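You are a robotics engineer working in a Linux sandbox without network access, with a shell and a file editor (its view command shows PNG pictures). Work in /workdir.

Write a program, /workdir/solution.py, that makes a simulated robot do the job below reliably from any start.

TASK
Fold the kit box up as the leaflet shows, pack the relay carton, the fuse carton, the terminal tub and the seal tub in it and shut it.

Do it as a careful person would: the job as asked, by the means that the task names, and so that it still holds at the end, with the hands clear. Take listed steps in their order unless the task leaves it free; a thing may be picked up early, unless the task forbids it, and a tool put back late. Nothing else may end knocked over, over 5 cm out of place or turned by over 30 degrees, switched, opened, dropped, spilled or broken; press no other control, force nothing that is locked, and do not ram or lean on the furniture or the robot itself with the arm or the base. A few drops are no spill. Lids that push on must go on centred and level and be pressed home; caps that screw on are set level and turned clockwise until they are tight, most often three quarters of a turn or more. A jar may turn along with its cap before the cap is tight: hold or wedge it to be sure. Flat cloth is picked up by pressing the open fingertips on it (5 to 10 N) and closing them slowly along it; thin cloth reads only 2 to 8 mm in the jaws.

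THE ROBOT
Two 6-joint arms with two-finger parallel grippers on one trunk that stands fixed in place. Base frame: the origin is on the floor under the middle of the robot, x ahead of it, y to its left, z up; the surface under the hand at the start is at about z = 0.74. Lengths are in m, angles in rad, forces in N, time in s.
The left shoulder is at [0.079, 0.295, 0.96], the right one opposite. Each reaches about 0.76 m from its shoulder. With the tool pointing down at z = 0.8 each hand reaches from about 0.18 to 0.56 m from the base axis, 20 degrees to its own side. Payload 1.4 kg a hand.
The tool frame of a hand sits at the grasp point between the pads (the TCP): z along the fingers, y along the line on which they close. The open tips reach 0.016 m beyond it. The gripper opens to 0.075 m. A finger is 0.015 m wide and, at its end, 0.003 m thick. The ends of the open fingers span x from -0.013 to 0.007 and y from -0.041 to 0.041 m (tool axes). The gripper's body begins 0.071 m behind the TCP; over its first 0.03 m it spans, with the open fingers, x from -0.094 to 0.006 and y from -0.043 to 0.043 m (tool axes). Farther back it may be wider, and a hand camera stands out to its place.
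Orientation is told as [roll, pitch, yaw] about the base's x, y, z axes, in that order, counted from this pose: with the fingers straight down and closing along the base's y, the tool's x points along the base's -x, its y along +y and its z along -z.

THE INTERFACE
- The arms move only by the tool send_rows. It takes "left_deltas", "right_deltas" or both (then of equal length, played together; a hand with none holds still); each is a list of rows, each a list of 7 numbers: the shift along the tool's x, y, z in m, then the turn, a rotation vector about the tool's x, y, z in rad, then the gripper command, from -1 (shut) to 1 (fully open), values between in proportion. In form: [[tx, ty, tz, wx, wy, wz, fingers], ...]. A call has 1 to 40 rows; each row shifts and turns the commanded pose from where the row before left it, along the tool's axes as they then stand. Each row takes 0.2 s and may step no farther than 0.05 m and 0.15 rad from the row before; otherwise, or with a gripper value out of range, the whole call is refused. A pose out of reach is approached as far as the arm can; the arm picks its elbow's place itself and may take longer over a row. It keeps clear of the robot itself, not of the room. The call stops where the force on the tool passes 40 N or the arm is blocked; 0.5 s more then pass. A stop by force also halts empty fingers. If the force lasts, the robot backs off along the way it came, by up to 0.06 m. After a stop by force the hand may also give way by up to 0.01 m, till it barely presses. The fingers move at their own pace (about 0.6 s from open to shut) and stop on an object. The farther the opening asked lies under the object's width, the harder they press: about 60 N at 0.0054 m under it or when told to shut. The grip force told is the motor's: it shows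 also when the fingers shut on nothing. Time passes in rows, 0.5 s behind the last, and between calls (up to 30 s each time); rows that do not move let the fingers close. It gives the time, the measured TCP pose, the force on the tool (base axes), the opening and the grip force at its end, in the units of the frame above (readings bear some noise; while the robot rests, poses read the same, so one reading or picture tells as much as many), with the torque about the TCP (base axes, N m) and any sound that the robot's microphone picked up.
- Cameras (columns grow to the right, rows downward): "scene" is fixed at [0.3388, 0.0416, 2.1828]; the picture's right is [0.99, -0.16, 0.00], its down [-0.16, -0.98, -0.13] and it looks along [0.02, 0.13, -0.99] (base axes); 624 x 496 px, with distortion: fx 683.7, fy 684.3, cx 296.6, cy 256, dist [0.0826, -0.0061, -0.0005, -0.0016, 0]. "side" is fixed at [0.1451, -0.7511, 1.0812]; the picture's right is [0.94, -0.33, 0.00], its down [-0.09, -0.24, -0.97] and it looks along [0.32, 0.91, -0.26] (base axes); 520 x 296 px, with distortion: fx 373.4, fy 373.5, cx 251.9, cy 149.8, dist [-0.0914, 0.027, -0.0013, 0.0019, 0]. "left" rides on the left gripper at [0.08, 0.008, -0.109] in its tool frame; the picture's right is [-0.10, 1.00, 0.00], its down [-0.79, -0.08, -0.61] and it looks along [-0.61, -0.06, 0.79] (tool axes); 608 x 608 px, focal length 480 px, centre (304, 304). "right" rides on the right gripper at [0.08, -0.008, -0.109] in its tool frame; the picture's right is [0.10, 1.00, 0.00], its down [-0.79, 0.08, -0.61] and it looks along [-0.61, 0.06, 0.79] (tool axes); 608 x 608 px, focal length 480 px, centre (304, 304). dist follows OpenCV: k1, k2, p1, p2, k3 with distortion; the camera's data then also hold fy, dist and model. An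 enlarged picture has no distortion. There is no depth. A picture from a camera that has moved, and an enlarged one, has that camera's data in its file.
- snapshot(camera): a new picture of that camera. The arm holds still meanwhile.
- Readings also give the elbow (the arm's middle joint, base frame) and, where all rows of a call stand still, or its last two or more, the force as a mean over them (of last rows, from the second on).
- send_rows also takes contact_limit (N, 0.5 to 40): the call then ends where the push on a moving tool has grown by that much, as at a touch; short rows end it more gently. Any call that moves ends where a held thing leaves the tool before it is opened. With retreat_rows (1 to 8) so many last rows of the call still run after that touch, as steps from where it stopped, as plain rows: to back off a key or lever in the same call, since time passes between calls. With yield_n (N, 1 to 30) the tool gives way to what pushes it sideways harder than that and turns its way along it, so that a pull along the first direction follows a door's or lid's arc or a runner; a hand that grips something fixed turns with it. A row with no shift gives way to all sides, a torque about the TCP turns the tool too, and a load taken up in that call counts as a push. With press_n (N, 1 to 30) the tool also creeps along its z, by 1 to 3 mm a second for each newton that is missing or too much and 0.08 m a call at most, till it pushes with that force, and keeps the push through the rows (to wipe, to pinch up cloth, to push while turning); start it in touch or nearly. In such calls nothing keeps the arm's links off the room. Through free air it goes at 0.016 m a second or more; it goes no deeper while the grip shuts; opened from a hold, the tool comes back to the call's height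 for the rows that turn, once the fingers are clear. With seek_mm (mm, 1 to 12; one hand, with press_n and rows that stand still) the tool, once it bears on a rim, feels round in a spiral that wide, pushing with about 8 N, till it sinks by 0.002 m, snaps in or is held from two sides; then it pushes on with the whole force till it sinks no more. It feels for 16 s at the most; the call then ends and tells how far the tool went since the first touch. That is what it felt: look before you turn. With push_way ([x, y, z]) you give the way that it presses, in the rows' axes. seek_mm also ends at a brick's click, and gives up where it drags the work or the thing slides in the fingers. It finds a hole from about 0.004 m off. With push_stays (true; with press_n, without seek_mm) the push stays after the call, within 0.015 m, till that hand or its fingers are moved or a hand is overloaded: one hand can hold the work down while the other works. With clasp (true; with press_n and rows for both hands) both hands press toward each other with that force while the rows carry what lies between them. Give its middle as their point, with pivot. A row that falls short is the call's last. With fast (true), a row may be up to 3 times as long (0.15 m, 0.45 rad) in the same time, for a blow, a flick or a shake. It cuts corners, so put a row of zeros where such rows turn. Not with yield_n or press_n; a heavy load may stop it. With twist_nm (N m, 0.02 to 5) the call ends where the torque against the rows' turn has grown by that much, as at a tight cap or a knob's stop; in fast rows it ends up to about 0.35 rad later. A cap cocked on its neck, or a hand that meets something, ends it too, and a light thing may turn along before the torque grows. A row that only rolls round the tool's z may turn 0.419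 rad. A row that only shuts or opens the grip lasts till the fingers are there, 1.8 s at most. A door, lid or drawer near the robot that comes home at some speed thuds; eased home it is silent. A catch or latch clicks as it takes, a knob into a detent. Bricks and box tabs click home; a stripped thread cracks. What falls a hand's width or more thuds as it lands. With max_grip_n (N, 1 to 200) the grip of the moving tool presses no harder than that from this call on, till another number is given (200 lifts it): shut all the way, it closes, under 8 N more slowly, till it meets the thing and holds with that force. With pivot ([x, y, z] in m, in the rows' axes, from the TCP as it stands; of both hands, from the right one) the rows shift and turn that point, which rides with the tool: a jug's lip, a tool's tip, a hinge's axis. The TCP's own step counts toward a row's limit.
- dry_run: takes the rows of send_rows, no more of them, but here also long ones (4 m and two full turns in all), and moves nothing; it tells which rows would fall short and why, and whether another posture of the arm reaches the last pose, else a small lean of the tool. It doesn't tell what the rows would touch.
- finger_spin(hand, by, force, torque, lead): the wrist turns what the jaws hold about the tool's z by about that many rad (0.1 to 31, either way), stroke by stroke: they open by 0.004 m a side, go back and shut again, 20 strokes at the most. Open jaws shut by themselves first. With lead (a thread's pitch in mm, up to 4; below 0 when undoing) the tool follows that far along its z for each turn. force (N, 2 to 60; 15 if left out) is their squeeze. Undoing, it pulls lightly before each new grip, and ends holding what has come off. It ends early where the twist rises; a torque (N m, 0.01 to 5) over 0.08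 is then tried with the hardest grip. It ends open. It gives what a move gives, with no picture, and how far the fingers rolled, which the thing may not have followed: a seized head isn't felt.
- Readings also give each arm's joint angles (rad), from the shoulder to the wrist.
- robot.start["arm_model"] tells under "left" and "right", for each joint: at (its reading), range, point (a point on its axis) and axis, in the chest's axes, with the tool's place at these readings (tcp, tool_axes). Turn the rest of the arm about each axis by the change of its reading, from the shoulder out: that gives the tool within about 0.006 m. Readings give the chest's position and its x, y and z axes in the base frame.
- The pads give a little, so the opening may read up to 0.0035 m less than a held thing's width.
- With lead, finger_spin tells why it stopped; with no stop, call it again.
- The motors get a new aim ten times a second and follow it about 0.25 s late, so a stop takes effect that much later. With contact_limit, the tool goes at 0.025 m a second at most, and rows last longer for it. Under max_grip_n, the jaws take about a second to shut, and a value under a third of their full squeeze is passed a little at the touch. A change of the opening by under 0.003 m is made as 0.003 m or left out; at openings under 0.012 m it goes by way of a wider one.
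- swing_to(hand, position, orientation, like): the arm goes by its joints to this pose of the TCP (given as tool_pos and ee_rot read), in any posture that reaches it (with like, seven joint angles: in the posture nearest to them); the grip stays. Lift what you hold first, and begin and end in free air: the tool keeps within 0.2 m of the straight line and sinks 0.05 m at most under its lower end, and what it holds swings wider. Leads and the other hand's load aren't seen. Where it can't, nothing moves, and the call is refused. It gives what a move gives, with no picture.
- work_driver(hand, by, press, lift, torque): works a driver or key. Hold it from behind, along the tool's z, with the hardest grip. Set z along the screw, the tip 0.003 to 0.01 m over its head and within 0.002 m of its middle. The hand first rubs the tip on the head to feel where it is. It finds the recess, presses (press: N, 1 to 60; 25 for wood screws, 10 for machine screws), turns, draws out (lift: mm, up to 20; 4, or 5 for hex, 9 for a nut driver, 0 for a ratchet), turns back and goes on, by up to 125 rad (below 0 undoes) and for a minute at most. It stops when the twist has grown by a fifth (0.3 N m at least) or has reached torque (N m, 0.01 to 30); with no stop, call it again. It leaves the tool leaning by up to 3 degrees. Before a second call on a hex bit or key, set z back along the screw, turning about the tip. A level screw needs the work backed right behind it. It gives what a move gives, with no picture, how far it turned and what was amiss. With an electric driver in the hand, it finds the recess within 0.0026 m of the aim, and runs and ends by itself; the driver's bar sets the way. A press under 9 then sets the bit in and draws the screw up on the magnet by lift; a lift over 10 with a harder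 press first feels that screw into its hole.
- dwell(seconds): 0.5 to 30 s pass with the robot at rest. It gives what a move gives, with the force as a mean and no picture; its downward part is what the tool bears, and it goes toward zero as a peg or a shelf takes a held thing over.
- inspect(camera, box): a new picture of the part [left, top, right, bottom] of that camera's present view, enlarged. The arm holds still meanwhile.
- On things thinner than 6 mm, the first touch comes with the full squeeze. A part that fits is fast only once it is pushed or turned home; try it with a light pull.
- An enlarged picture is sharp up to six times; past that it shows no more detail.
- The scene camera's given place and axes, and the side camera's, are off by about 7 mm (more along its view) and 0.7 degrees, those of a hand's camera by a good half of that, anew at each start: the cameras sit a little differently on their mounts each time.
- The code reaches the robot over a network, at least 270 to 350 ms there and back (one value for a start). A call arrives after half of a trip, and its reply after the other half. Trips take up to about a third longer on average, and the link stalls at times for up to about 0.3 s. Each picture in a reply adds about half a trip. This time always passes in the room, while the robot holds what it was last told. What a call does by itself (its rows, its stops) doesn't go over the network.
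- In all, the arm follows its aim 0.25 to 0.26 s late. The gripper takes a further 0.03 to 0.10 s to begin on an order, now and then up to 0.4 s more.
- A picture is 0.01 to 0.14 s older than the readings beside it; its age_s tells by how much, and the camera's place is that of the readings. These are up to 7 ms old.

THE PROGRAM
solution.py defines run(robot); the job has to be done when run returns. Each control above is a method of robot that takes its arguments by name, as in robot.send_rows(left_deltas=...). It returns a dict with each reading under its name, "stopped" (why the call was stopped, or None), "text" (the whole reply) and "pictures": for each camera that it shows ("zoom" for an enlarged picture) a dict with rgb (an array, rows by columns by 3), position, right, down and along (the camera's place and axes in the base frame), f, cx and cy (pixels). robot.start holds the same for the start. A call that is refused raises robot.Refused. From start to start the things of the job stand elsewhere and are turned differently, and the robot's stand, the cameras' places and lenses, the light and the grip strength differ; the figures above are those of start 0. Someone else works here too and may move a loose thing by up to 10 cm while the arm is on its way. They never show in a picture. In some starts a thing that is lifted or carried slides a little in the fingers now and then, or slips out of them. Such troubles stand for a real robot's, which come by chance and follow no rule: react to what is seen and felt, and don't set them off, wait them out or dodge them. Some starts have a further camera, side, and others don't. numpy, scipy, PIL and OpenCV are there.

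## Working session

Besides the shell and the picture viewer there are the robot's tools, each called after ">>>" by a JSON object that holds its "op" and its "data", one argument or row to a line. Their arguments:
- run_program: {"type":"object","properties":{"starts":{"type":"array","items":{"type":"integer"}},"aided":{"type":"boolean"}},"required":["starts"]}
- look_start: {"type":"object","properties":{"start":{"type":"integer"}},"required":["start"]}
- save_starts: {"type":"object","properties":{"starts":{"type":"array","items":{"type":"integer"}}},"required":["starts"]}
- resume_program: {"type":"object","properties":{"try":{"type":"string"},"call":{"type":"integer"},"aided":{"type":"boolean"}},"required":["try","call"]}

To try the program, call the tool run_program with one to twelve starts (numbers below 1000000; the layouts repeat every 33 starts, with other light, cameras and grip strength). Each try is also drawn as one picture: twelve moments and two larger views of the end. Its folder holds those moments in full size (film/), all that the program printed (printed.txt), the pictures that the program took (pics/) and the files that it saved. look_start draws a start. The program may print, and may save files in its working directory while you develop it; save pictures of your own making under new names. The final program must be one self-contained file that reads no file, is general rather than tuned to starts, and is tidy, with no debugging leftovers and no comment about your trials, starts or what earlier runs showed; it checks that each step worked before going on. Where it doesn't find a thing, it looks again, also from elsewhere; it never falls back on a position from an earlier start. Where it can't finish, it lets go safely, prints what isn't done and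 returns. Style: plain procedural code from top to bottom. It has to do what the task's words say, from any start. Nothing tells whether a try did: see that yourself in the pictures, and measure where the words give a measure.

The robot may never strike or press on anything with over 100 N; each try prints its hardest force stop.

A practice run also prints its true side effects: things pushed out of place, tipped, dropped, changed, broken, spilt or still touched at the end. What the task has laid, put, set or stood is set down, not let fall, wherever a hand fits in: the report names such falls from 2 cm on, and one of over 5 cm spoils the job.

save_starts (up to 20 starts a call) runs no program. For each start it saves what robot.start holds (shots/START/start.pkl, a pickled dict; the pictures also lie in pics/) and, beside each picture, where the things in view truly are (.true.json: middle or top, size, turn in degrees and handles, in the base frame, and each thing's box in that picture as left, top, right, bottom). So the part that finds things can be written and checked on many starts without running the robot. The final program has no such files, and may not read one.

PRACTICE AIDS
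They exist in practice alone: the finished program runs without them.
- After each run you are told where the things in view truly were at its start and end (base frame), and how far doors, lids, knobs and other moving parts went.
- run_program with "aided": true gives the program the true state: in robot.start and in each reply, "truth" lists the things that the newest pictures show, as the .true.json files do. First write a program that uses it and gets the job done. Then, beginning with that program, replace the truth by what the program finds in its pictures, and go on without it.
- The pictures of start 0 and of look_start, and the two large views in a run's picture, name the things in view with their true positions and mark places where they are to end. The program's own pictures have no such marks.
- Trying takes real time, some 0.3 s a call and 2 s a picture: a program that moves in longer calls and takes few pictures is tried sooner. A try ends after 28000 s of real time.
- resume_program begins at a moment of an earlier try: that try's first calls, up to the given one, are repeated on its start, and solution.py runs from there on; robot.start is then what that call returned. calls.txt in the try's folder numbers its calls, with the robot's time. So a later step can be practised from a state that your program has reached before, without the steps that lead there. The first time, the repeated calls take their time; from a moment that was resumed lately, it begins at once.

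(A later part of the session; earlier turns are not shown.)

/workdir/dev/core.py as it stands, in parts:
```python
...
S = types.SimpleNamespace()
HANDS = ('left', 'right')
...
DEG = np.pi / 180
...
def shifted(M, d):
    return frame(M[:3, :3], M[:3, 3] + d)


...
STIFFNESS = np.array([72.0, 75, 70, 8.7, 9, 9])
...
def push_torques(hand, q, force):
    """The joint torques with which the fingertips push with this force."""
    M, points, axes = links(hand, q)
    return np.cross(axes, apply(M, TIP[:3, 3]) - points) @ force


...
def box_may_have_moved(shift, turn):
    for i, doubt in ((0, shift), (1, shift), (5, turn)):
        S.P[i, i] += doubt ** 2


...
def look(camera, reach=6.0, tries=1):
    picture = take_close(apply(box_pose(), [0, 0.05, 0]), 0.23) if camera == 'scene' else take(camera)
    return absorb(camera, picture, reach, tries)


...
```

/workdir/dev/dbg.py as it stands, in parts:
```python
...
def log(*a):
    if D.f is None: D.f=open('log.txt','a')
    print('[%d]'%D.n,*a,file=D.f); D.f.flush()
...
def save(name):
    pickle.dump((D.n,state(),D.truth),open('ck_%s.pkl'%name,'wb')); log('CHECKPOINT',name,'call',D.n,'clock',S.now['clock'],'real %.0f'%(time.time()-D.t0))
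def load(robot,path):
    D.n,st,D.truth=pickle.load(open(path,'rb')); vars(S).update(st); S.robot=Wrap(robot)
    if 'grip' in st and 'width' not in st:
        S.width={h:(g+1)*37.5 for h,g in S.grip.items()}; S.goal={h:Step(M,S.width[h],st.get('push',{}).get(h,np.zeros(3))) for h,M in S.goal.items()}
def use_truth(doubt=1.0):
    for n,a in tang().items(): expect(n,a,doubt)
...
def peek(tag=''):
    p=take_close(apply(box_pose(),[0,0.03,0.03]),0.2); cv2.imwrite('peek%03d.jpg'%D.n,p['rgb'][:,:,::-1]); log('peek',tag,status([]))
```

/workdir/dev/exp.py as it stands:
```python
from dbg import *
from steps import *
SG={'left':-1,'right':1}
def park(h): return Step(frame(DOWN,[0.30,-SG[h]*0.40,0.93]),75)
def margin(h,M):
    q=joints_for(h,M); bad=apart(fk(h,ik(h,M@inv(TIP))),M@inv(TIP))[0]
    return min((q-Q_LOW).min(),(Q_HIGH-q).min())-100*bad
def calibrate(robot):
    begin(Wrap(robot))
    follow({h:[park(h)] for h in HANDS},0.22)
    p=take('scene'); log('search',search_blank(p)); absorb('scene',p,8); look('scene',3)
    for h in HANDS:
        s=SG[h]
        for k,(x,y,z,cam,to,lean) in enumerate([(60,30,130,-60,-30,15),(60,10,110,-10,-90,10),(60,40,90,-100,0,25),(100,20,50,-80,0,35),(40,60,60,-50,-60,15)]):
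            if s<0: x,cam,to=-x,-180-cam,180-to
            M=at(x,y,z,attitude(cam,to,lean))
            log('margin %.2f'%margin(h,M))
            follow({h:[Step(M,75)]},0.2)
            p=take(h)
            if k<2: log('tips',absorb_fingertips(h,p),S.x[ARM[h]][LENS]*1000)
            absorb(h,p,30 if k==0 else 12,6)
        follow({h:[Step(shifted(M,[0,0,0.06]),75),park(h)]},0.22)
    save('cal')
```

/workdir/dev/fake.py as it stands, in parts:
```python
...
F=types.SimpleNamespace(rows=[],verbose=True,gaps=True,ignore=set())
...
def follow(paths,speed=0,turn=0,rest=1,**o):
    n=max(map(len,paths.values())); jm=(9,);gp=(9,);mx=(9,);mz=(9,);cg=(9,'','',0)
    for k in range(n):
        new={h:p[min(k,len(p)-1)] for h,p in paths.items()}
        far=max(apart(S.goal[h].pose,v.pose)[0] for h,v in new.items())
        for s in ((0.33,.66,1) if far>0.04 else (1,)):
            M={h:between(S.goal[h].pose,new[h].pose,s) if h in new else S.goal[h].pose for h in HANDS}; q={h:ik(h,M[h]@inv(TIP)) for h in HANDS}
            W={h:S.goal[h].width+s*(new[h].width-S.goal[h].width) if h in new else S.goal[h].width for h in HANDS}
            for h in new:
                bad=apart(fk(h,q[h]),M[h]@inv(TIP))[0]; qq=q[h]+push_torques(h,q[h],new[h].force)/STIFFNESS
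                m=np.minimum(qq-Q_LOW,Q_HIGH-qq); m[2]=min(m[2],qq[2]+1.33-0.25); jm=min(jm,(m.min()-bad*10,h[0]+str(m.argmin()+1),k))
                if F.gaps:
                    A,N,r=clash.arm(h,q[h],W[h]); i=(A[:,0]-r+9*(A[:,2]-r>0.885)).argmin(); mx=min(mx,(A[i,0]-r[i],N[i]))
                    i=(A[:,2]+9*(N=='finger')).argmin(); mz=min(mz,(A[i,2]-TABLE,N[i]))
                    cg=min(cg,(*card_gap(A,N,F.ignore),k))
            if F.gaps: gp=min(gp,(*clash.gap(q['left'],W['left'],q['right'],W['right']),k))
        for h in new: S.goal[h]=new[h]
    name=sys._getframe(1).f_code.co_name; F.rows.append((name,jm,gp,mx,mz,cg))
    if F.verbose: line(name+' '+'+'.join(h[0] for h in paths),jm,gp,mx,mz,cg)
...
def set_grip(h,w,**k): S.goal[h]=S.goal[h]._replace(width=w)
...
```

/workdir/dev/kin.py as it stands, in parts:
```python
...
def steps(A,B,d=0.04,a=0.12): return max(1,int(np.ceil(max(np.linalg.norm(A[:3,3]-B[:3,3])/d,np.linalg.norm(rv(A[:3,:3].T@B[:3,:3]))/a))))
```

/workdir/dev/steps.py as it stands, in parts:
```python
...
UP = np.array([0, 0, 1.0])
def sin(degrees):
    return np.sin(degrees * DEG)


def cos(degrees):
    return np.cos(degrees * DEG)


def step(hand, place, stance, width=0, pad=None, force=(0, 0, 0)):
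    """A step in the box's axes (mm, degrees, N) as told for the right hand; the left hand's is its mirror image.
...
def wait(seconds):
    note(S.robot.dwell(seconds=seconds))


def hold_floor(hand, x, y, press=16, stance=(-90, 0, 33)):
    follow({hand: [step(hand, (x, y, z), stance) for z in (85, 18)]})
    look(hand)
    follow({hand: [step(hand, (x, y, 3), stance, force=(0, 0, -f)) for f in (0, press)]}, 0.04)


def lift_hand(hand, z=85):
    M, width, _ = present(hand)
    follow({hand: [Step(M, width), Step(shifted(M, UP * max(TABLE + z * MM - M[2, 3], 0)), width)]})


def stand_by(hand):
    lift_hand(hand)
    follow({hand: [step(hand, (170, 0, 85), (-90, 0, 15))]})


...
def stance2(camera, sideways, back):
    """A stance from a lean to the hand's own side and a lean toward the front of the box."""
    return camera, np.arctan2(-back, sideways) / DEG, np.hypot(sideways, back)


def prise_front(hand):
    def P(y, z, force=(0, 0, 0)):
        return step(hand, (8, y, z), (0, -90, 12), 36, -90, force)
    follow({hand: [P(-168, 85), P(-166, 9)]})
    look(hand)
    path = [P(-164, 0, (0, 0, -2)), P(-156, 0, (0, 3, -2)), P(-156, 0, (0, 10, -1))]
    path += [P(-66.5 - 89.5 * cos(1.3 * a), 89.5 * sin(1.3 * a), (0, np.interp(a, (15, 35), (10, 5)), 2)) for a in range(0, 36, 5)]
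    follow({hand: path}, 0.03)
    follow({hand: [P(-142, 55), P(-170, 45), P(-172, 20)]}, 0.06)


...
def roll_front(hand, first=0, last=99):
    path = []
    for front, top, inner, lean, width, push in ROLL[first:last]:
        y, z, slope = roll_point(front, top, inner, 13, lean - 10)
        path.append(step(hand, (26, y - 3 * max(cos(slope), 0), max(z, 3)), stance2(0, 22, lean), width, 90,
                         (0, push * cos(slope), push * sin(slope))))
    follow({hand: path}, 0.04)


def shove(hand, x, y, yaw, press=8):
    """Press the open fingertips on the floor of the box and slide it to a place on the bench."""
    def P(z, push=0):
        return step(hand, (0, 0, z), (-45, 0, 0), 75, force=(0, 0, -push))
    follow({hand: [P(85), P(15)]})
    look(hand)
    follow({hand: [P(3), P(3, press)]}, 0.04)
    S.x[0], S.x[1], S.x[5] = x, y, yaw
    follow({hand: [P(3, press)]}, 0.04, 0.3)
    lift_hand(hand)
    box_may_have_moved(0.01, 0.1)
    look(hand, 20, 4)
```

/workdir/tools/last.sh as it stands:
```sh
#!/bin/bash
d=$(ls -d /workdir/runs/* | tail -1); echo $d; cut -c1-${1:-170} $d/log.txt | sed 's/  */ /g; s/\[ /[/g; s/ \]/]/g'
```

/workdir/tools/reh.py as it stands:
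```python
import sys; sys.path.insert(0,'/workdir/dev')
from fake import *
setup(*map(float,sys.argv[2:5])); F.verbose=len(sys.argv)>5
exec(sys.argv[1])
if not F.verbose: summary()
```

```bash
cd /workdir && tools/last.sh 230
```

```text
/workdir/runs/021_start24
[79] lift_hand L[-43.1 -0.2 82.6] e[2. -0.3 -2.4] F[2 5 -2] w0 | rside=73 lside=68 rfe=82 lfe=80 rbe=82 lbe=81 (395 36 742 y-81 t0)
[80] stand_by L[-168.4 -1. 85.1] e[1.6 -1. 0.1] F[2 2 0] w0 | rside=73 lside=68 rfe=82 lfe=80 rbe=82 lbe=81 (395 36 742 y-81 t0)
[81] shove R[-3.3 -2.4 15.1] e[-3.3 -2.4 0.1] F[0 1 2] w75 | rside=73 lside=68 rfe=82 lfe=80 rbe=82 lbe=81 (395 36 742 y-81 t0)
[82] look right True fit 0.88 n 117 0.1s jump [0.7 -0.4 -0.8] box [384.4 33.9] -80.7 (395 36 742 y-81 t0) rside=73~3/73 lside=71~3/68 rfe=82~3/82 lfe=80~3/80 rbe=82~3/82 lbe=82~3/81
[83] shove R[0.2 -4.9 3.3] e[0.2 -4.9 0.3] F[0 -2 11] w75 | rside=73 lside=68 rfe=82 lfe=80 rbe=82 lbe=81 (395 36 741 y-81 t0)
[84] shove R[-21.6 -23.4 5.7] e[-21.6 -23.4 2.7] F[2 -12 11] w74 | rside=73 lside=68 rfe=82 lfe=80 rbe=82 lbe=81 (396 35 741 y-81 t0)
[85] lift_hand R[-0. -5.3 81.] e[-0. -5.3 -4.] F[3 -5 1] w75 | rside=69 lside=68 rfe=82 lfe=80 rbe=65 lbe=81 (397 34 742 y-81 t0)
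[86] look right True fit 0.78 n 364 0.1s jump [33.8 32.8 -1.4] box [387.3 28.6] -80.5 (397 34 742 y-81 t0) rside=70~1/69 lside=68~1/68 rfe=82~3/82 lfe=80~3/80 rbe=81~3/65 lbe=81~1/81
[87] lift_hand R[37.8 28.1 76.9] e[3.5 -4.3 -8.1] F[-1 3 -1] w75 | rside=69 lside=68 rfe=82 lfe=80 rbe=65 lbe=81 (397 34 742 y-81 t0)
[88] stand_by R[173.4 -1.3 84.2] e[3.4 -1.3 -0.8] F[0 4 0] w0 | rside=69 lside=68 rfe=82 lfe=80 rbe=65 lbe=81 (397 34 742 y-81 t0)
[89] look scene True fit 0.85 n 660 0.1s jump box [389. 32.3] -81.1 (397 34 742 y-81 t0) rside=69~0/69 lside=68~0/68 rfe=83~3/82 lfe=80~3/80 rbe=80~3/65 lbe=81~1/81
[90] hold_floor L[-14.2 10.1 16.6] e[0.8 -1.9 -1.4] F[0 2 2] w0 | rside=69 lside=68 rfe=82 lfe=80 rbe=65 lbe=81 (397 34 742 y-81 t0)
[91] look left True fit 0.75 n 504 0.1s jump [-0.5 1.5 -0.4] box [389. 32.8] -81.1 (397 34 742 y-81 t0) rside=69~0/69 lside=68~0/68 rfe=83~0/82 lfe=80~3/80 rbe=80~3/65 lbe=81~1/81
[92] hold_floor L[-20.3 6.8 0.2] e[-5.3 -5.2 -2.8] F[-2 -2 28] w0 | rside=69 lside=68 rfe=82 lfe=80 rbe=65 lbe=81 (397 34 741 y-81 t0)
[92] CHECKPOINT held call 92 clock 271.3 real 226
[93] prise_front R[8.7 -148.7 11.1] e[0.7 -0.3 -1.7] F[0 0 2] w36 | rside=69 lside=68 rfe=82 lfe=80 rbe=65 lbe=81 (397 34 741 y-81 t0)
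[94] look right True fit 0.53 n 477 0.1s jump [1.1 0.4 0.8] box [388.7 32.5] -81.2 (397 34 741 y-81 t0) rside=69~0/69 lside=68~0/68 rfe=84~0/82 lfe=80~3/80 rbe=80~3/65 lbe=81~1/81
[95] prise_front R[1.2 -88.5 76.5] e[-6.8 23.1 8.9] F[0 -2 -3] w36 | rside=69 lside=68 rfe=82 lfe=80 rbe=65 lbe=81 front=52 top=14 inner=7 (397 34 741 y-81 t0)
[96] prise_front R[9.9 -154.4 24.] e[1.9 0. 0.2] F[1 -2 3] w36 | rside=69 lside=68 rfe=82 lfe=80 rbe=65 lbe=81 front=16 top=5 (397 34 741 y-81 t0)
[97] peek | rside=69 lside=68 rfe=82 lfe=80 rbe=65 lbe=81 front=16 top=5 (397 34 741 y-81 t0)
```

```bash
cd /workdir && cat > solution.py <<'E'
import sys; sys.path.insert(0,'/workdir/dev')
from exp import *
def run(robot):
    load(robot,'/workdir/runs/021_start24/ck_held.pkl')
    lift_hand('left',15)
    for stance,w,f,d in (((-90,0,0),0,6,(0,1)),((-90,0,0),0,14,(-1,0)),((-90,0,30),0,8,(-1,0)),((-90,0,30),30,8,(0,1)),((-90,-90,25),0,8,(0,1))):
        log('---',stance,w,f,d)
        P=lambda s,z,f=0: step('left',(10+d[0]*s,-20+d[1]*s,z),stance,w,0,force=(0,0,-f))
        follow({'left':[P(0,15),P(0,3),P(0,3,f)]},0.05)
        for s in (20,35,50): follow({'left':[P(s,3,f)]},0.03)
        M=tip('left'); follow({'left':[Step(M,w),Step(shifted(M,UP*.015),w)]})
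E
```

```text
(no output)
```

>>> {"op": "resume_program", "data": {
  "try": "021_start24",
  "call": 92,
  "aided": true
}}

```text
start 24: the program ran to its end; ended at 325 s after 26 calls; force stops 0; side effects: none; picture: runs/022_start24/film.png
truly, at the start (base frame, m): kit box middle [0.393, 0.037, 0.741], turned -81.0 degrees; relay carton middle [0.569, 0.239, 0.755], turned -139.0 degrees; kit box inside top [0.395, 0.038, 0.743], turned -81.0 degrees; fuse carton middle [0.562, 0.323, 0.75], turned -135.0 degrees; terminal tub middle [0.363, -0.221, 0.753], turned -41.0 degrees; seal tub middle [0.435, -0.215, 0.751], turned 36.0 degrees; kit box right front ear middle [0.321, -0.084, 0.741], turned to -0.0 degrees (shut 90.0, open 0.0); kit box right side middle [0.411, -0.069, 0.741], turned to 0.0 degrees (shut 90.0, open 0.0); kit box front wall middle [0.306, 0.023, 0.741], turned to -0.0 degrees (shut 90.0, open 0.0); kit box wall top middle [0.281, 0.019, 0.741], turned to -0.0 degrees (shut 90.0, open 0.0); kit box inner wall middle [0.257, 0.015, 0.741], turned to -0.0 degrees (shut 90.0, open 0.0); kit box right back ear middle [0.497, -0.055, 0.741], turned to 0.0 degrees (shut 90.0, open 0.0); kit box back wall middle [0.48, 0.052, 0.741], turned to -0.0 degrees (shut 90.0, open 0.0); kit box left front ear middle [0.286, 0.129, 0.741], turned to -0.0 degrees (shut 90.0, open 0.0); kit box left side middle [0.375, 0.144, 0.741], turned to 0.0 degrees (shut 90.0, open 0.0); kit box right lid wing middle [0.581, -0.031, 0.741], turned to 0.0 degrees (shut 90.0, open 0.0)
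truly, at the end (base frame, m): kit box middle [0.399, 0.034, 0.742], turned -81.0 degrees; relay carton middle [0.569, 0.239, 0.755], turned -139.0 degrees; kit box inside top [0.4, 0.034, 0.743], turned -81.0 degrees; fuse carton middle [0.562, 0.323, 0.75], turned -135.0 degrees; terminal tub middle [0.363, -0.221, 0.753], turned -41.0 degrees; seal tub middle [0.435, -0.215, 0.751], turned 36.0 degrees; kit box front wall middle [0.311, 0.02, 0.742], turned to 0.0 degrees (shut 90.0, open 0.0); kit box left front ear middle [0.321, 0.092, 0.771], turned to 80.1 degrees (shut 90.0, open 0.0); kit box right front ear middle [0.343, -0.045, 0.771], turned to 82.4 degrees (shut 90.0, open 0.0); kit box left side middle [0.384, 0.127, 0.762], turned to 67.9 degrees (shut 90.0, open 0.0); kit box wall top middle [0.287, 0.016, 0.742], turned to -0.0 degrees (shut 90.0, open 0.0); kit box right side middle [0.413, -0.06, 0.762], turned to 68.8 degrees (shut 90.0, open 0.0); kit box inner wall middle [0.263, 0.013, 0.742], turned to -0.0 degrees (shut 90.0, open 0.0); kit box left back ear middle [0.458, 0.117, 0.77], turned to 69.3 degrees (shut 90.0, open 0.0); kit box back wall middle [0.486, 0.047, 0.742], turned to 0.0 degrees (shut 90.0, open 0.0); kit box right back ear middle [0.483, -0.028, 0.769], turned to 64.8 degrees (shut 90.0, open 0.0)
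truly, parts that move: kit box right front ear turns from 90 (shut) to 0 (open) degrees: -0 at the start, -0 to 82.5 on the way, 82.4 at the end; kit box right side turns from 90 (shut) to 0 (open) degrees: 0 at the start, 0 to 72.6 on the way, 68.8 at the end; kit box front wall turns from 90 (shut) to 0 (open) degrees: -0 at the start, -0 to -0 on the way, 0 at the end; kit box wall top turns from 90 (shut) to 0 (open) degrees: -0 at the start, -0 to -0 on the way, -0 at the end; kit box inner wall turns from 90 (shut) to 0 (open) degrees: -0 at the start, -0 to -0 on the way, -0 at the end; kit box right back ear turns from 90 (shut) to 0 (open) degrees: 0 at the start, 0 to 81.8 on the way, 64.8 at the end; kit box back wall turns from 90 (shut) to 0 (open) degrees: -0 at the start, -0 to -0 on the way, 0 at the end; kit box left front ear turns from 90 (shut) to 0 (open) degrees: -0 at the start, -0 to 80.2 on the way, 80.1 at the end
```

```bash
cd /workdir && tools/last.sh 230 | sed 's/rside.*(/(/'
```

```text
/workdir/runs/022_start24
[93] lift_hand L[-15.6 7.1 9.7] e[-0.6 -4.9 -5.3] F[-1 0 -2] w0 | (397 34 742 y-81 t0)
[93] --- (-90, 0, 0) 0 6 (0, 1)
[94] run L[-8.9 -20.6 3.1] e[1.1 -0.6 0.1] F[-3 -2 10] w0 | (397 34 741 y-81 t0)
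[95] run L[-9. -19. 3.] e[1. -19. 0.] F[-2 -7 7] w0 | (397 34 741 y-81 t0)
[96] run L[-9. -14.7 3.6] e[1. -29.7 0.6] F[-2 -8 7] w0 | (397 34 741 y-81 t0)
[97] run L[-10.3 -1.7 3.7] e[-0.3 -31.7 0.7] F[-2 -8 6] w0 | (398 34 741 y-81 t0)
[98] run L[-10. -4.6 14.3] e[0.4 -2.9 -4.4] F[1 0 -2] w0 | (398 34 742 y-81 t0)
[98] --- (-90, 0, 0) 0 14 (-1, 0)
[99] run L[-11. -20.5 3.] e[-1. -0.5 -0.] F[-2 -2 18] w0 | (398 34 741 y-81 t0)
[100] run L[-9.4 -21. 3.1] e[-19.4 -1. 0.1] F[-5 -1 19] w0 | (398 34 741 y-81 t0)
[101] run L[-8.2 -21.7 2.8] e[-33.2 -1.7 -0.2] F[-8 -2 18] w0 | (398 34 741 y-81 t0)
[102] run L[-7.3 -22. 2.9] e[-47.3 -2. -0.1] F[-10 -2 18] w0 | (398 34 741 y-81 t0)
[103] run L[-12.2 -22.2 10.6] e[-4.9 -0.2 -7.3] F[1 0 -3] w0 | (398 34 742 y-81 t0)
[103] --- (-90, 0, 30) 0 8 (-1, 0)
[104] run L[-11.5 -20.8 3.8] e[-1.5 -0.8 0.8] F[-1 0 11] w0 | (398 34 741 y-81 t0)
[105] run L[-10.2 -20.9 4.] e[-20.2 -0.9 1.] F[-10 -2 16] w0 | (398 34 741 y-81 t0)
[106] run L[-9.5 -21.4 3.9] e[-34.5 -1.4 0.9] F[-14 -2 21] w0 | (398 34 741 y-81 t0)
[107] run L[-7.5 -22.1 4.6] e[-47.5 -2.1 1.6] F[-18 -4 25] w0 | (398 34 741 y-81 t0)
[108] run L[-10.7 -21.9 17.9] e[-3.2 0.2 -1.6] F[0 -1 -3] w0 | (398 34 742 y-81 t0)
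[108] --- (-90, 0, 30) 30 8 (0, 1)
[109] run L[1. -21.1 11.4] e[-1.9 -1.1 0.9] F[-1 0 12] w29 | (398 34 741 y-81 t0)
[110] run L[0.9 -18.9 11.] e[-2.1 -18.9 0.5] F[-1 -8 13] w29 | (398 34 741 y-81 t0)
[111] run L[2.9 -13.2 11.2] e[-0.1 -28.2 0.7] F[0 -8 10] w29 | (398 34 741 y-81 t0)
[112] run L[4. -5.5 11.7] e[1. -35.5 1.2] F[0 -8 12] w29 | (398 34 741 y-81 t0)
[113] run L[5.4 -9.3 25.6] e[1.4 -3.8 -1.] F[0 1 -2] w30 | (398 34 742 y-81 t0)
[113] --- (-90, -90, 25) 0 8 (0, 1)
[114] run L[-11. -19.8 5.] e[-1. 0.2 2.] F[0 0 11] w0 | (398 34 741 y-81 t0)
[115] run L[-10.4 -18.9 4.4] e[-0.4 -18.9 1.4] F[-2 -5 14] w0 | (398 34 741 y-81 t0)
[116] run L[-10. -17.9 3.9] e[0. -32.9 0.9] F[-2 -9 15] w0 | (399 34 741 y-81 t0)
[117] run L[-9.7 -16.9 3.7] e[0.3 -46.9 0.7] F[-2 -9 17] w0 | (399 34 741 y-81 t0)
[118] run L[-8.8 -19.4 16.4] e[0.9 -2.5 -2.2] F[-2 -2 -1] w0 | (399 34 742 y-81 t0)
```

```bash
cd /workdir
python3 - <<'E'
s=open('/workdir/dev/steps.py').read()
s=s[:s.index('def shove')]
open('/workdir/dev/steps.py','w').write(s)
E
cat > solution.py <<'E'
import sys; sys.path.insert(0,'/workdir/dev')
from exp import *
def run(robot):
    load(robot,'/workdir/runs/020_start24/ck_ears.pkl')
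    use_truth(3)
    stand_by('left')
    h='right'
    P=lambda z,w: step(h,(86.5+z*.3,0,z),(-90,0,17),w)
    follow({h:[P(85,30),P(22,30)]}); set_grip(h,0); wait(.5)
    S.x[0],S.x[1],S.x[5]=0.42,0,-90*DEG
    follow({h:[P(22,0)]},0.04,0.3); set_grip(h,30); follow({h:[P(70,30)]})
    box_may_have_moved(0.01,0.1); look(h,20,4)
    stand_by('right'); look('scene',6)
    hold_floor('left',15,12,16,stance2(-35,35,0))
    prise_front('right')
    lift_hand('left',20)
    hold_floor('left',42,15,18,stance2(-25,35,-8))
    save('prised')
    for k in range(0,11): roll_front('right',k,k+1)
    peek()
    save('rolled')
E
sed -i 's/follow({hand: \[step(hand, (x, y, z), stance) for z in (85, 18)\]})/high = max(18, (present(hand).pose[2, 3] - TABLE) \/ MM)\n    follow({hand: [step(hand, (x, y, z), stance) for z in (high, 18)]})/' dev/steps.py
```

```text
(no output)
```

>>> {"op": "resume_program", "data": {
  "try": "020_start24",
  "call": 78,
  "aided": true
}}

```text
start 24: the program crashed; ended at 279 s after 18 calls; force stops 0; side effects: kit box is still touched; kit box inner is still touched; picture: runs/023_start24/film.png
truly, at the start (base frame, m): kit box middle [0.393, 0.037, 0.741], turned -81.0 degrees; relay carton middle [0.569, 0.239, 0.755], turned -139.0 degrees; kit box inside top [0.395, 0.038, 0.743], turned -81.0 degrees; fuse carton middle [0.562, 0.323, 0.75], turned -135.0 degrees; terminal tub middle [0.363, -0.221, 0.753], turned -41.0 degrees; seal tub middle [0.435, -0.215, 0.751], turned 36.0 degrees; kit box right front ear middle [0.321, -0.084, 0.741], turned to -0.0 degrees (shut 90.0, open 0.0); kit box right side middle [0.411, -0.069, 0.741], turned to 0.0 degrees (shut 90.0, open 0.0); kit box front wall middle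 [0.306, 0.023, 0.741], turned to -0.0 degrees (shut 90.0, open 0.0); kit box wall top middle [0.281, 0.019, 0.741], turned to -0.0 degrees (shut 90.0, open 0.0); kit box inner wall middle [0.257, 0.015, 0.741], turned to -0.0 degrees (shut 90.0, open 0.0); kit box right back ear middle [0.497, -0.055, 0.741], turned to 0.0 degrees (shut 90.0, open 0.0); kit box back wall middle [0.48, 0.052, 0.741], turned to -0.0 degrees (shut 90.0, open 0.0); kit box left front ear middle [0.286, 0.129, 0.741], turned to -0.0 degrees (shut 90.0, open 0.0); kit box left side middle [0.375, 0.144, 0.741], turned to 0.0 degrees (shut 90.0, open 0.0); kit box right lid wing middle [0.581, -0.031, 0.741], turned to 0.0 degrees (shut 90.0, open 0.0)
truly, at the end (base frame, m): kit box middle [0.427, 0.003, 0.741], turned -89.0 degrees; relay carton middle [0.569, 0.239, 0.755], turned -139.0 degrees; kit box inside top [0.429, 0.003, 0.743], turned -89.0 degrees; fuse carton middle [0.562, 0.323, 0.75], turned -135.0 degrees; terminal tub middle [0.363, -0.221, 0.753], turned -41.0 degrees; seal tub middle [0.435, -0.215, 0.751], turned 36.0 degrees; kit box inner wall middle [0.298, 0.001, 0.771], turned to 13.8 degrees (shut 90.0, open 0.0); kit box wall top middle [0.316, 0.002, 0.754], turned to 16.1 degrees (shut 90.0, open 0.0); kit box front wall middle [0.339, 0.002, 0.747], turned to 14.6 degrees (shut 90.0, open 0.0); kit box left side middle [0.426, 0.098, 0.762], turned to 67.8 degrees (shut 90.0, open 0.0); kit box left back ear middle [0.493, 0.076, 0.77], turned to 81.1 degrees (shut 90.0, open 0.0); kit box back wall middle [0.515, 0.004, 0.741], turned to 0.0 degrees (shut 90.0, open 0.0); kit box right front ear middle [0.361, -0.065, 0.77], turned to 82.5 degrees (shut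 90.0, open 0.0); kit box left front ear middle [0.358, 0.072, 0.771], turned to 80.1 degrees (shut 90.0, open 0.0); kit box right back ear middle [0.494, -0.066, 0.769], turned to 81.8 degrees (shut 90.0, open 0.0); kit box right side middle [0.428, -0.09, 0.762], turned to 72.9 degrees (shut 90.0, open 0.0)
truly, parts that move: kit box right front ear turns from 90 (shut) to 0 (open) degrees: -0 at the start, -0 to 82.5 on the way, 82.5 at the end; kit box right side turns from 90 (shut) to 0 (open) degrees: 0 at the start, 0 to 72.9 on the way, 72.9 at the end; kit box front wall turns from 90 (shut) to 0 (open) degrees: -0 at the start, -0 to 14.6 on the way, 14.6 at the end; kit box wall top turns from 90 (shut) to 0 (open) degrees: -0 at the start, -0 to 16.1 on the way, 16.1 at the end; kit box inner wall turns from 90 (shut) to 0 (open) degrees: -0 at the start, -0 to 13.8 on the way, 13.8 at the end; kit box right back ear turns from 90 (shut) to 0 (open) degrees: 0 at the start, 0 to 81.8 on the way, 81.8 at the end; kit box back wall turns from 90 (shut) to 0 (open) degrees: -0 at the start, -0 to -0 on the way, 0 at the end; kit box left front ear turns from 90 (shut) to 0 (open) degrees: -0 at the start, -0 to 80.2 on the way, 80.1 at the end
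short
```

```bash
cd /workdir && tools/last.sh 230
```

```text
/workdir/runs/023_start24
[79] lift_hand L[-43.4 0.5 81.7] e[1.7 0.4 -3.3] F[1 1 -3] w0 | rside=73 lside=68 rfe=82 lfe=80 rbe=82 lbe=81 (395 36 742 y-81 t0)
[80] stand_by L[-168.2 -0.8 85.6] e[1.8 -0.8 0.6] F[2 5 -1] w0 | rside=73 lside=68 rfe=82 lfe=80 rbe=82 lbe=81 (395 36 742 y-81 t0)
[81] run R[95. -0.4 21.5] e[1.9 -0.4 -0.5] F[1 1 1] w30 | rside=73 lside=68 rfe=82 lfe=80 rbe=82 lbe=81 (395 36 742 y-81 t0)
[84] run R[92.6 -2.5 20.4] e[-0.5 -2.5 -1.6] F[-2 6 -1] w2 | rside=73 lside=68 rfe=82 lfe=80 rbe=82 (427 3 742 y-89 t0)
[86] run R[107.4 -1.2 68.6] e[-0.1 -1.2 -1.4] F[0 4 -2] w30 | rside=73 lside=68 rfe=82 lfe=80 rbe=82 (427 3 742 y-89 t0)
[87] look right True fit 0.88 n 365 0.2s jump [0.1 0.9 0.3] box [417.7 0.4] -89.2 (427 3 742 y-89 t0) rside=73~1/73 lside=69~1/68 rfe=84~1/82 lfe=80~3/80 rbe=82~3/82 lbe=81~1/?
[88] lift_hand R[108.1 -1.2 81.6] e[0.1 -2. -3.4] F[-1 -1 -2] w30 | rside=73 lside=68 rfe=82 lfe=80 rbe=82 lbe=81 (427 3 742 y-89 t0)
[89] stand_by R[170.7 -1.9 80.2] e[0.7 -1.9 -4.8] F[-2 5 -1] w0 | rside=73 lside=68 rfe=82 lfe=80 rbe=82 lbe=81 (427 3 742 y-89 t0)
[90] look scene True fit 0.89 n 663 0.1s jump box [418.9 0.9] -89.3 (427 3 742 y-89 t0) rside=73~0/73 lside=69~1/68 rfe=84~1/82 lfe=80~3/80 rbe=82~2/82 lbe=81~1/81
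[91] hold_floor L[-13.9 11.9 19.4] e[1.1 -0.1 1.4] F[-1 1 1] w0 | rside=73 lside=68 rfe=82 lfe=80 rbe=82 lbe=81 (427 3 742 y-89 t0)
[92] look left True fit 0.75 n 458 0.1s jump [-0.9 1.6 -0.7] box [419.4 0.7] -89.3 (427 3 742 y-89 t0) rside=73~0/73 lside=68~1/68 rfe=84~0/82 lfe=80~3/80 rbe=82~2/82 lbe=81~1/81
[93] hold_floor L[-16.5 10.8 4.6] e[-1.5 -1.2 1.6] F[0 -1 20] w0 | rside=73 lside=68 rfe=82 lfe=80 rbe=82 lbe=81 (427 3 741 y-89 t0)
[94] prise_front R[9.3 -150.2 13.3] e[1.3 -1.8 0.6] F[-1 -1 2] w36 | rside=73 lside=68 rfe=82 lfe=80 rbe=82 lbe=81 (427 3 741 y-89 t0)
[95] look right True fit 0.60 n 566 0.1s jump [0.7 0.6 1.] box [419. 0.7] -89.4 (427 3 741 y-89 t0) rside=73~0/73 lside=68~1/68 rfe=84~0/82 lfe=80~3/80 rbe=82~2/82 lbe=81~1/81
[96] TEXT ['right hand out of reach, approached as far as the arm can: row 16 (row 16: the arm would meet the other arm; short by 0.003 m and 0.017 rad)']
```

```bash
cd /workdir
python3 - <<'E'
s=open('/workdir/dev/fake.py').read()
s=s.replace("""            if F.gaps: gp=min(gp,(*clash.gap(q['left'],W['left'],q['right'],W['right']),k))
""","""            if F.gaps:
                gp=min(gp,(*clash.gap(q['left'],W['left'],q['right'],W['right']),k))
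                f={h:S.goal[h].force+s*(new.get(h,S.goal[h]).force-S.goal[h].force) for h in HANDS}
                if max(np.linalg.norm(v) for v in f.values())>1:
                    c={h:q[h]+push_torques(h,q[h],f[h])/STIFFNESS for h in HANDS}; g=clash.gap(c['left'],W['left'],c['right'],W['right']); gp=min(gp,(g[0],'CMD '+g[1],g[2],k))
""")
open('/workdir/dev/fake.py','w').write(s)
s=open('/workdir/dev/steps.py').read()
s=s.replace("""    path = [P(-164, 0, (0, 0, -2)), P(-156, 0, (0, 3, -2)), P(-156, 0, (0, 10, -1))]
    path += [P(-66.5 - 89.5 * cos(1.3 * a), 89.5 * sin(1.3 * a), (0, np.interp(a, (15, 35), (10, 5)), 2)) for a in range(0, 36, 5)]
""","""    path = [P(-164, 0, (0, 0, -2)), P(-156, 0, (0, 3, -2)), P(-156, 0, (0, 7, -1))]
    path += [P(-66.5 - 89.5 * cos(a), 89.5 * sin(a), (0, np.interp(a, (20, 42), (7, 3)), 2)) for a in range(0, 43, 6)]
""").replace("step(hand, (8, y, z), (0, -90, 12), 36","step(hand, (18, y, z), stance2(0, 8, 12), 24")
open('/workdir/dev/steps.py','w').write(s)
E
python3 tools/reh.py "ears(); hold_floor('left',42,15,18,stance2(-25,35,-8)); prise_front('right');  roll_front('right')" 0.425 0 -90 v; python3 tools/reh.py "walls_and_ears()" 0.425 0 -90
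```

```text
hold_floor l   j 0.38 l4@0 gap 336 body/finger@1 x 100 fore z 61 cam card 18 finger/lside@1
hold_floor l   j 0.87 l4@0 gap 353 body/finger@0 x 394 cam z 46 cam card 6 finger/lside@0
prise_front r  j 0.66 r4@0 gap 106 CMD fore/body@0 x 204 body z 83 body 
prise_front r  j 0.95 r1@0 gap 75 CMD fore/body@10 x 207 body z 74 body 
prise_front r  j 0.93 r1@2 gap 101 CMD fore/body@0 x 199 body z 94 body 
roll_front r   j 0.57 r3@0 gap 25 body/finger@10 x 154 wrist z 54 body card 7 finger/rfe@10
hold_floor     j 0.45 l4@0 gap 205 body/body@0 x 108 fore z 50 body card 0 finger/lbe@0
prise_side     j 0.57 r4@0 gap 81 CMD finger/body@10 x 324 cam z 72 body 
push_side      j 0.66 l4@2 gap 70 finger/body@11 x 324 cam z 71 body 
lift_hand      j 0.79 l6@0 gap 105 finger/finger@1 x 310 finger z 50 body card 2 finger/rside@0
stand_by       j 0.64 r4@0 gap 118 finger/body@0 x 351 finger z 140 body 
turn_ear       j 0.30 r6@0 gap 49 finger/body@8 x 229 body z 89 body card -1 finger/lfe@1
```

```bash
cd /workdir && sed -i 's/stance2(0, 22, lean), width, 90/stance2(0, 28 - 0.8 * lean, lean), width, 90/' dev/steps.py && for hld in "42,15,18,stance2(-25,35,-8)" "44,20,18,stance2(-45,36,-8)" "44,20,18,stance2(-60,34,-8)" "44,25,18,stance2(-20,38,-14)"; do python3 tools/reh.py "ears(); hold_floor('left',$hld); roll_front('right')" 0.425 0 -90 v | tail -2; done
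```

```text
hold_floor l   j 0.87 l4@0 gap 353 body/finger@0 x 394 cam z 46 cam card 6 finger/lside@0
roll_front r   j 0.64 r3@0 gap 31 body/finger@10 x 157 wrist z 60 body card 6 finger/rfe@10
hold_floor l   j 0.80 l3@0 gap 374 body/finger@0 x 375 cam z 47 body card -1 finger/lside@0
roll_front r   j 0.64 r3@0 gap 57 body/finger@10 x 157 wrist z 60 body card 6 finger/rfe@10
hold_floor l   j 0.74 l3@0 gap 391 body/finger@0 x 364 cam z 47 body card -1 finger/lbe@0
roll_front r   j 0.64 r3@0 gap 61 body/finger@10 x 157 wrist z 60 body card 6 finger/rfe@10
hold_floor l   j 0.66 l4@0 gap 364 body/finger@0 x 420 cam z 36 cam card 1 finger/lside@0
roll_front r   j 0.64 r3@0 gap 47 body/finger@10 x 157 wrist z 60 body card 6 finger/rfe@10
```

```bash
cd /workdir && python3 tools/reh.py "ears(); hold_floor('left',36,14,18,stance2(-45,35,-6)); prise_front('right'); roll_front('right')" 0.425 0 -90 v; cat > solution.py <<'E'
import sys; sys.path.insert(0,'/workdir/dev')
from exp import *
def run(robot):
    load(robot,'/workdir/runs/020_start24/ck_ears.pkl')
    use_truth(3)
    stand_by('left')
    h='right'
    P=lambda z,w: step(h,(86.5+z*.3,0,z),(-90,0,17),w)
    follow({h:[P(85,30),P(22,30)]}); set_grip(h,0); wait(.5)
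    S.x[0],S.x[1],S.x[5]=0.42,0,-90*DEG
    follow({h:[P(22,0)]},0.04,0.3); set_grip(h,30); follow({h:[P(70,30)]})
    box_may_have_moved(0.01,0.1); look(h,20,4)
    stand_by('right'); look('scene',6)
    hold_floor('left',36,14,18,stance2(-45,35,-6))
    save('held')
    prise_front('right')
    save('prised')
    for k in range(0,11): roll_front('right',k,k+1)
    peek()
    save('rolled')
E
```

```text
hold_floor l   j 0.42 l4@0 gap 343 body/finger@1 x 105 fore z 64 body card 18 finger/lside@1
hold_floor l   j 0.88 l3@0 gap 362 body/finger@0 x 365 cam z 49 body card 5 finger/lside@0
prise_front r  j 0.66 r4@0 gap 107 CMD fore/body@0 x 204 body z 83 body 
prise_front r  j 0.95 r1@0 gap 76 CMD fore/body@10 x 207 body z 74 body 
prise_front r  j 0.93 r1@2 gap 102 CMD fore/body@0 x 199 body z 94 body 
roll_front r   j 0.82 r3@0 gap 45 body/finger@10 x 157 wrist z 60 body card 6 finger/rfe@10
```

>>> {"op": "resume_program", "data": {
  "try": "020_start24",
  "call": 78,
  "aided": true
}}

```text
start 24: the program ran to its end; ended at 300 s after 31 calls; force stops 0; side effects: kit box is still touched; kit box right front ear is still touched; picture: runs/024_start24/film.png
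truly, at the start (base frame, m): kit box middle [0.393, 0.037, 0.741], turned -81.0 degrees; relay carton middle [0.569, 0.239, 0.755], turned -139.0 degrees; kit box inside top [0.395, 0.038, 0.743], turned -81.0 degrees; fuse carton middle [0.562, 0.323, 0.75], turned -135.0 degrees; terminal tub middle [0.363, -0.221, 0.753], turned -41.0 degrees; seal tub middle [0.435, -0.215, 0.751], turned 36.0 degrees; kit box right front ear middle [0.321, -0.084, 0.741], turned to -0.0 degrees (shut 90.0, open 0.0); kit box right side middle [0.411, -0.069, 0.741], turned to 0.0 degrees (shut 90.0, open 0.0); kit box front wall middle [0.306, 0.023, 0.741], turned to -0.0 degrees (shut 90.0, open 0.0); kit box wall top middle [0.281, 0.019, 0.741], turned to -0.0 degrees (shut 90.0, open 0.0); kit box inner wall middle [0.257, 0.015, 0.741], turned to -0.0 degrees (shut 90.0, open 0.0); kit box right back ear middle [0.497, -0.055, 0.741], turned to 0.0 degrees (shut 90.0, open 0.0); kit box back wall middle [0.48, 0.052, 0.741], turned to -0.0 degrees (shut 90.0, open 0.0); kit box left front ear middle [0.286, 0.129, 0.741], turned to -0.0 degrees (shut 90.0, open 0.0); kit box left side middle [0.375, 0.144, 0.741], turned to 0.0 degrees (shut 90.0, open 0.0); kit box right lid wing middle [0.581, -0.031, 0.741], turned to 0.0 degrees (shut 90.0, open 0.0)
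truly, at the end (base frame, m): kit box middle [0.427, 0.002, 0.741], turned -90.0 degrees; relay carton middle [0.569, 0.239, 0.755], turned -139.0 degrees; kit box inside top [0.429, 0.002, 0.743], turned -90.0 degrees; fuse carton middle [0.562, 0.323, 0.75], turned -135.0 degrees; terminal tub middle [0.363, -0.221, 0.753], turned -41.0 degrees; seal tub middle [0.435, -0.215, 0.751], turned 36.0 degrees; kit box right front ear middle [0.351, -0.062, 0.764], turned to 59.1 degrees (shut 90.0, open 0.0); kit box left side middle [0.427, 0.097, 0.762], turned to 67.8 degrees (shut 90.0, open 0.0); kit box front wall middle [0.339, 0.002, 0.742], turned to 0.1 degrees (shut 90.0, open 0.0); kit box left back ear middle [0.494, 0.075, 0.77], turned to 81.1 degrees (shut 90.0, open 0.0); kit box wall top middle [0.314, 0.002, 0.742], turned to -0.2 degrees (shut 90.0, open 0.0); kit box inner wall middle [0.29, 0.001, 0.742], turned to -0.0 degrees (shut 90.0, open 0.0); kit box back wall middle [0.516, 0.003, 0.741], turned to 0.0 degrees (shut 90.0, open 0.0); kit box left front ear middle [0.359, 0.072, 0.771], turned to 80.1 degrees (shut 90.0, open 0.0); kit box right side middle [0.428, -0.085, 0.763], turned to 87.6 degrees (shut 90.0, open 0.0); kit box lid middle [0.599, 0.003, 0.742], turned to -0.0 degrees (shut 90.0, open 0.0)
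truly, parts that move: kit box right front ear turns from 90 (shut) to 0 (open) degrees: -0 at the start, -0 to 82.5 on the way, 59.1 at the end; kit box right side turns from 90 (shut) to 0 (open) degrees: 0 at the start, 0 to 87.6 on the way, 87.6 at the end; kit box front wall turns from 90 (shut) to 0 (open) degrees: -0 at the start, -0.1 to 0.1 on the way, 0.1 at the end; kit box wall top turns from 90 (shut) to 0 (open) degrees: -0 at the start, -0.2 to -0 on the way, -0.2 at the end; kit box inner wall turns from 90 (shut) to 0 (open) degrees: -0 at the start, -0 to -0 on the way, -0 at the end; kit box right back ear turns from 90 (shut) to 0 (open) degrees: 0 at the start, 0 to 81.8 on the way, 81.8 at the end; kit box back wall turns from 90 (shut) to 0 (open) degrees: -0 at the start, -0 to 0.1 on the way, 0 at the end; kit box left front ear turns from 90 (shut) to 0 (open) degrees: -0 at the start, -0 to 80.2 on the way, 80.1 at the end
```

```bash
cd /workdir && tools/last.sh 230 | tail -22
```

```text
[91] hold_floor L[-34.1 13.2 19.3] e[1.9 -0.8 1.3] F[-1 1 1] w0 | rside=73 lside=68 rfe=82 lfe=80 rbe=82 lbe=81 (427 2 742 y-90 t0)
[92] look left True fit 0.81 n 380 0.1s jump [-1.7 1.1 -0.7] box [419.5 1.3] -89.7 (427 2 742 y-90 t0) rside=73~0/73 lside=68~0/68 rfe=84~0/82 lfe=80~3/80 rbe=82~2/82 lbe=81~1/81
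[93] hold_floor L[-37.6 13.2 4.2] e[-1.6 -0.8 1.2] F[1 2 23] w0 | rside=73 lside=68 rfe=82 lfe=80 rbe=82 lbe=81 (427 2 741 y-90 t0)
[93] CHECKPOINT held call 93 clock 269.3 real 27
[94] prise_front R[20.2 -156. 11.5] e[2. -1.8 0.] F[-1 -1 2] w25 | rside=73 lside=68 rfe=82 lfe=80 rbe=82 lbe=81 (427 2 741 y-90 t0)
[95] look right True fit 0.66 n 577 0.1s jump [0.9 0.7 1.6] box [419.1 0.9] -89.7 (427 2 741 y-90 t0) rside=73~0/73 lside=68~0/68 rfe=84~0/82 lfe=80~3/80 rbe=82~2/82 lbe=81~1/81
[96] prise_front R[9.8 -97.5 74.4] e[-8.4 23.8 12.] F[-2 0 -2] w25 | rside=73 lside=68 rfe=82 lfe=80 rbe=82 lbe=81 (427 2 741 y-90 t0)
[97] prise_front R[21. -160.2 21.8] e[2.8 0.1 -0.7] F[0 0 1] w25 | rside=73 lside=68 rfe=82 lfe=80 rbe=82 lbe=81 (427 2 741 y-90 t0)
[97] CHECKPOINT prised call 97 clock 282.3 real 43
[98] roll_front R[26.9 -156.2 5.5] e[0.9 -1.2 2.5] F[-1 -2 3] w0 | rside=73 lside=68 rfe=82 lfe=80 rbe=82 lbe=81 (427 2 741 y-90 t0)
[99] roll_front R[19.7 -127.5 32.3] e[-6.3 23.5 15.] F[-1 0 -2] w0 | rside=73 lside=68 rfe=82 lfe=80 rbe=82 lbe=81 (427 2 741 y-90 t0)
[100] roll_front R[19.9 -118.2 51.1] e[-6.1 22.5 13.1] F[0 0 -2] w0 | rside=73 lside=68 rfe=82 lfe=80 rbe=82 lbe=81 (427 2 741 y-90 t0)
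[101] roll_front R[21.4 -109.9 64.6] e[-4.6 16.7 9.9] F[-1 0 -1] w0 | rside=73 lside=68 rfe=82 lfe=80 rbe=82 lbe=81 (427 2 741 y-90 t0)
[102] roll_front R[21.2 -92.4 77.9] e[-4.8 15.8 9.8] F[-2 1 -2] w0 | rside=73 lside=68 rfe=82 lfe=80 rbe=82 lbe=81 (427 2 741 y-90 t0)
[103] roll_front R[20.7 -74.2 84.4] e[-5. 17.5 10.1] F[1 -1 -1] w14 | rside=73 lside=68 rfe=82 lfe=80 rbe=82 lbe=81 (427 2 741 y-90 t0)
[104] roll_front R[23. -53.4 79.4] e[-2.6 18.7 4.5] F[1 -1 0] w24 | rside=73 lside=68 rfe=82 lfe=80 rbe=82 lbe=81 (427 2 741 y-90 t0)
[105] roll_front R[30. -32.4 70.] e[4.4 28.6 0.2] F[1 -3 0] w32 | rside=73 lside=68 rfe=82 lfe=80 rbe=82 lbe=81 (427 2 741 y-90 t0)
[106] roll_front R[32.7 -43.9 56.4] e[7. 10.6 -6.8] F[1 -3 1] w35 | rside=73 lside=68 rfe=82 lfe=80 rbe=82 lbe=81 (427 2 741 y-90 t0)
[107] roll_front R[33.8 -53.3 41.2] e[7.8 -4.6 -11.5] F[0 -2 0] w35 | rside=74 lside=68 rfe=80 lfe=80 rbe=82 lbe=81 (427 2 741 y-90 t0)
[108] roll_front R[33.4 -69.8 27.4] e[7.4 -21.7 -12.7] F[-2 -1 4] w35 | rside=87 lside=68 rfe=60 lfe=80 rbe=82 lbe=81 (427 2 741 y-90 t0)
[109] peek | rside=88 lside=68 rfe=59 lfe=80 rbe=82 lbe=81 (427 2 741 y-90 t0)
[109] CHECKPOINT rolled call 109 clock 299.7 real 66
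```

```bash
cd /workdir && cat > solution.py <<'E'
import sys; sys.path.insert(0,'/workdir/dev')
from exp import *
def run(robot):
    load(robot,'/workdir/runs/024_start24/ck_held.pkl')
    hand='right'
    for side,lean,push,down in ((8,12,7,2),(0,12,7,4),(0,5,9,4),(0,25,9,4),(8,12,9,4)):
        log('---',side,lean,push,down)
        def P(y, z, force=(0, 0, 0)):
            return step(hand, (18, y, z), stance2(0, side, lean), 24, -90, force)
        follow({hand: [P(-168, 85 if down==2 else 12), P(-164, 9)]})
        follow({hand: [P(-162, 0,(0,0,-down))]},0.03,rest=2)
        follow({hand: [P(-156, 0,(0,push,-down))]},0.03,rest=2)
        follow({hand: [P(-156, 0,(0,push,0))]},0.03,rest=2)
        follow({hand: [P(-156, 6,(0,push,2))]},0.03,rest=2)
        follow({hand: [P(-155, 14,(0,push,2))]},0.03,rest=2)
        follow({hand: [P(-156, 10),P(-168,12)]},0.03)
E
```

```text
(no output)
```

>>> {"op": "resume_program", "data": {
  "try": "024_start24",
  "call": 93,
  "aided": true
}}

```text
start 24: the program ran to its end; ended at 334 s after 35 calls; force stops 0; side effects: kit box is still touched; picture: runs/025_start24/film.png
truly, at the start (base frame, m): kit box middle [0.393, 0.037, 0.741], turned -81.0 degrees; relay carton middle [0.569, 0.239, 0.755], turned -139.0 degrees; kit box inside top [0.395, 0.038, 0.743], turned -81.0 degrees; fuse carton middle [0.562, 0.323, 0.75], turned -135.0 degrees; terminal tub middle [0.363, -0.221, 0.753], turned -41.0 degrees; seal tub middle [0.435, -0.215, 0.751], turned 36.0 degrees; kit box right front ear middle [0.321, -0.084, 0.741], turned to -0.0 degrees (shut 90.0, open 0.0); kit box right side middle [0.411, -0.069, 0.741], turned to 0.0 degrees (shut 90.0, open 0.0); kit box front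 wall middle [0.306, 0.023, 0.741], turned to -0.0 degrees (shut 90.0, open 0.0); kit box wall top middle [0.281, 0.019, 0.741], turned to -0.0 degrees (shut 90.0, open 0.0); kit box inner wall middle [0.257, 0.015, 0.741], turned to -0.0 degrees (shut 90.0, open 0.0); kit box right back ear middle [0.497, -0.055, 0.741], turned to 0.0 degrees (shut 90.0, open 0.0); kit box back wall middle [0.48, 0.052, 0.741], turned to -0.0 degrees (shut 90.0, open 0.0); kit box left front ear middle [0.286, 0.129, 0.741], turned to -0.0 degrees (shut 90.0, open 0.0); kit box left side middle [0.375, 0.144, 0.741], turned to 0.0 degrees (shut 90.0, open 0.0); kit box right lid wing middle [0.581, -0.031, 0.741], turned to 0.0 degrees (shut 90.0, open 0.0)
truly, at the end (base frame, m): kit box middle [0.43, 0.002, 0.741], turned -89.0 degrees; relay carton middle [0.569, 0.239, 0.755], turned -139.0 degrees; kit box inside top [0.431, 0.002, 0.743], turned -89.0 degrees; fuse carton middle [0.562, 0.323, 0.75], turned -135.0 degrees; terminal tub middle [0.363, -0.221, 0.753], turned -41.0 degrees; seal tub middle [0.435, -0.215, 0.751], turned 36.0 degrees; kit box inner wall middle [0.292, 0.0, 0.743], turned to 1.0 degrees (shut 90.0, open 0.0); kit box left side middle [0.428, 0.097, 0.762], turned to 67.8 degrees (shut 90.0, open 0.0); kit box wall top middle [0.317, 0.0, 0.742], turned to 0.9 degrees (shut 90.0, open 0.0); kit box left back ear middle [0.496, 0.076, 0.77], turned to 81.1 degrees (shut 90.0, open 0.0); kit box front wall middle [0.341, 0.001, 0.742], turned to 0.3 degrees (shut 90.0, open 0.0); kit box back wall middle [0.518, 0.004, 0.741], turned to 0.0 degrees (shut 90.0, open 0.0); kit box left front ear middle [0.361, 0.071, 0.771], turned to 80.1 degrees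 (shut 90.0, open 0.0); kit box right front ear middle [0.364, -0.066, 0.77], turned to 82.5 degrees (shut 90.0, open 0.0); kit box right back ear middle [0.498, -0.066, 0.769], turned to 81.8 degrees (shut 90.0, open 0.0); kit box right side middle [0.431, -0.091, 0.762], turned to 72.9 degrees (shut 90.0, open 0.0)
truly, parts that move: kit box right front ear turns from 90 (shut) to 0 (open) degrees: -0 at the start, -0 to 82.5 on the way, 82.5 at the end; kit box right side turns from 90 (shut) to 0 (open) degrees: 0 at the start, 0 to 73 on the way, 72.9 at the end; kit box front wall turns from 90 (shut) to 0 (open) degrees: -0 at the start, -0.1 to 6.6 on the way, 0.3 at the end; kit box wall top turns from 90 (shut) to 0 (open) degrees: -0 at the start, -0.1 to 5.2 on the way, 0.9 at the end; kit box inner wall turns from 90 (shut) to 0 (open) degrees: -0 at the start, -0 to 4.5 on the way, 1 at the end; kit box right back ear turns from 90 (shut) to 0 (open) degrees: 0 at the start, 0 to 81.8 on the way, 81.8 at the end; kit box back wall turns from 90 (shut) to 0 (open) degrees: -0 at the start, -0 to 0.1 on the way, 0 at the end; kit box left front ear turns from 90 (shut) to 0 (open) degrees: -0 at the start, -0 to 80.2 on the way, 80.1 at the end
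```

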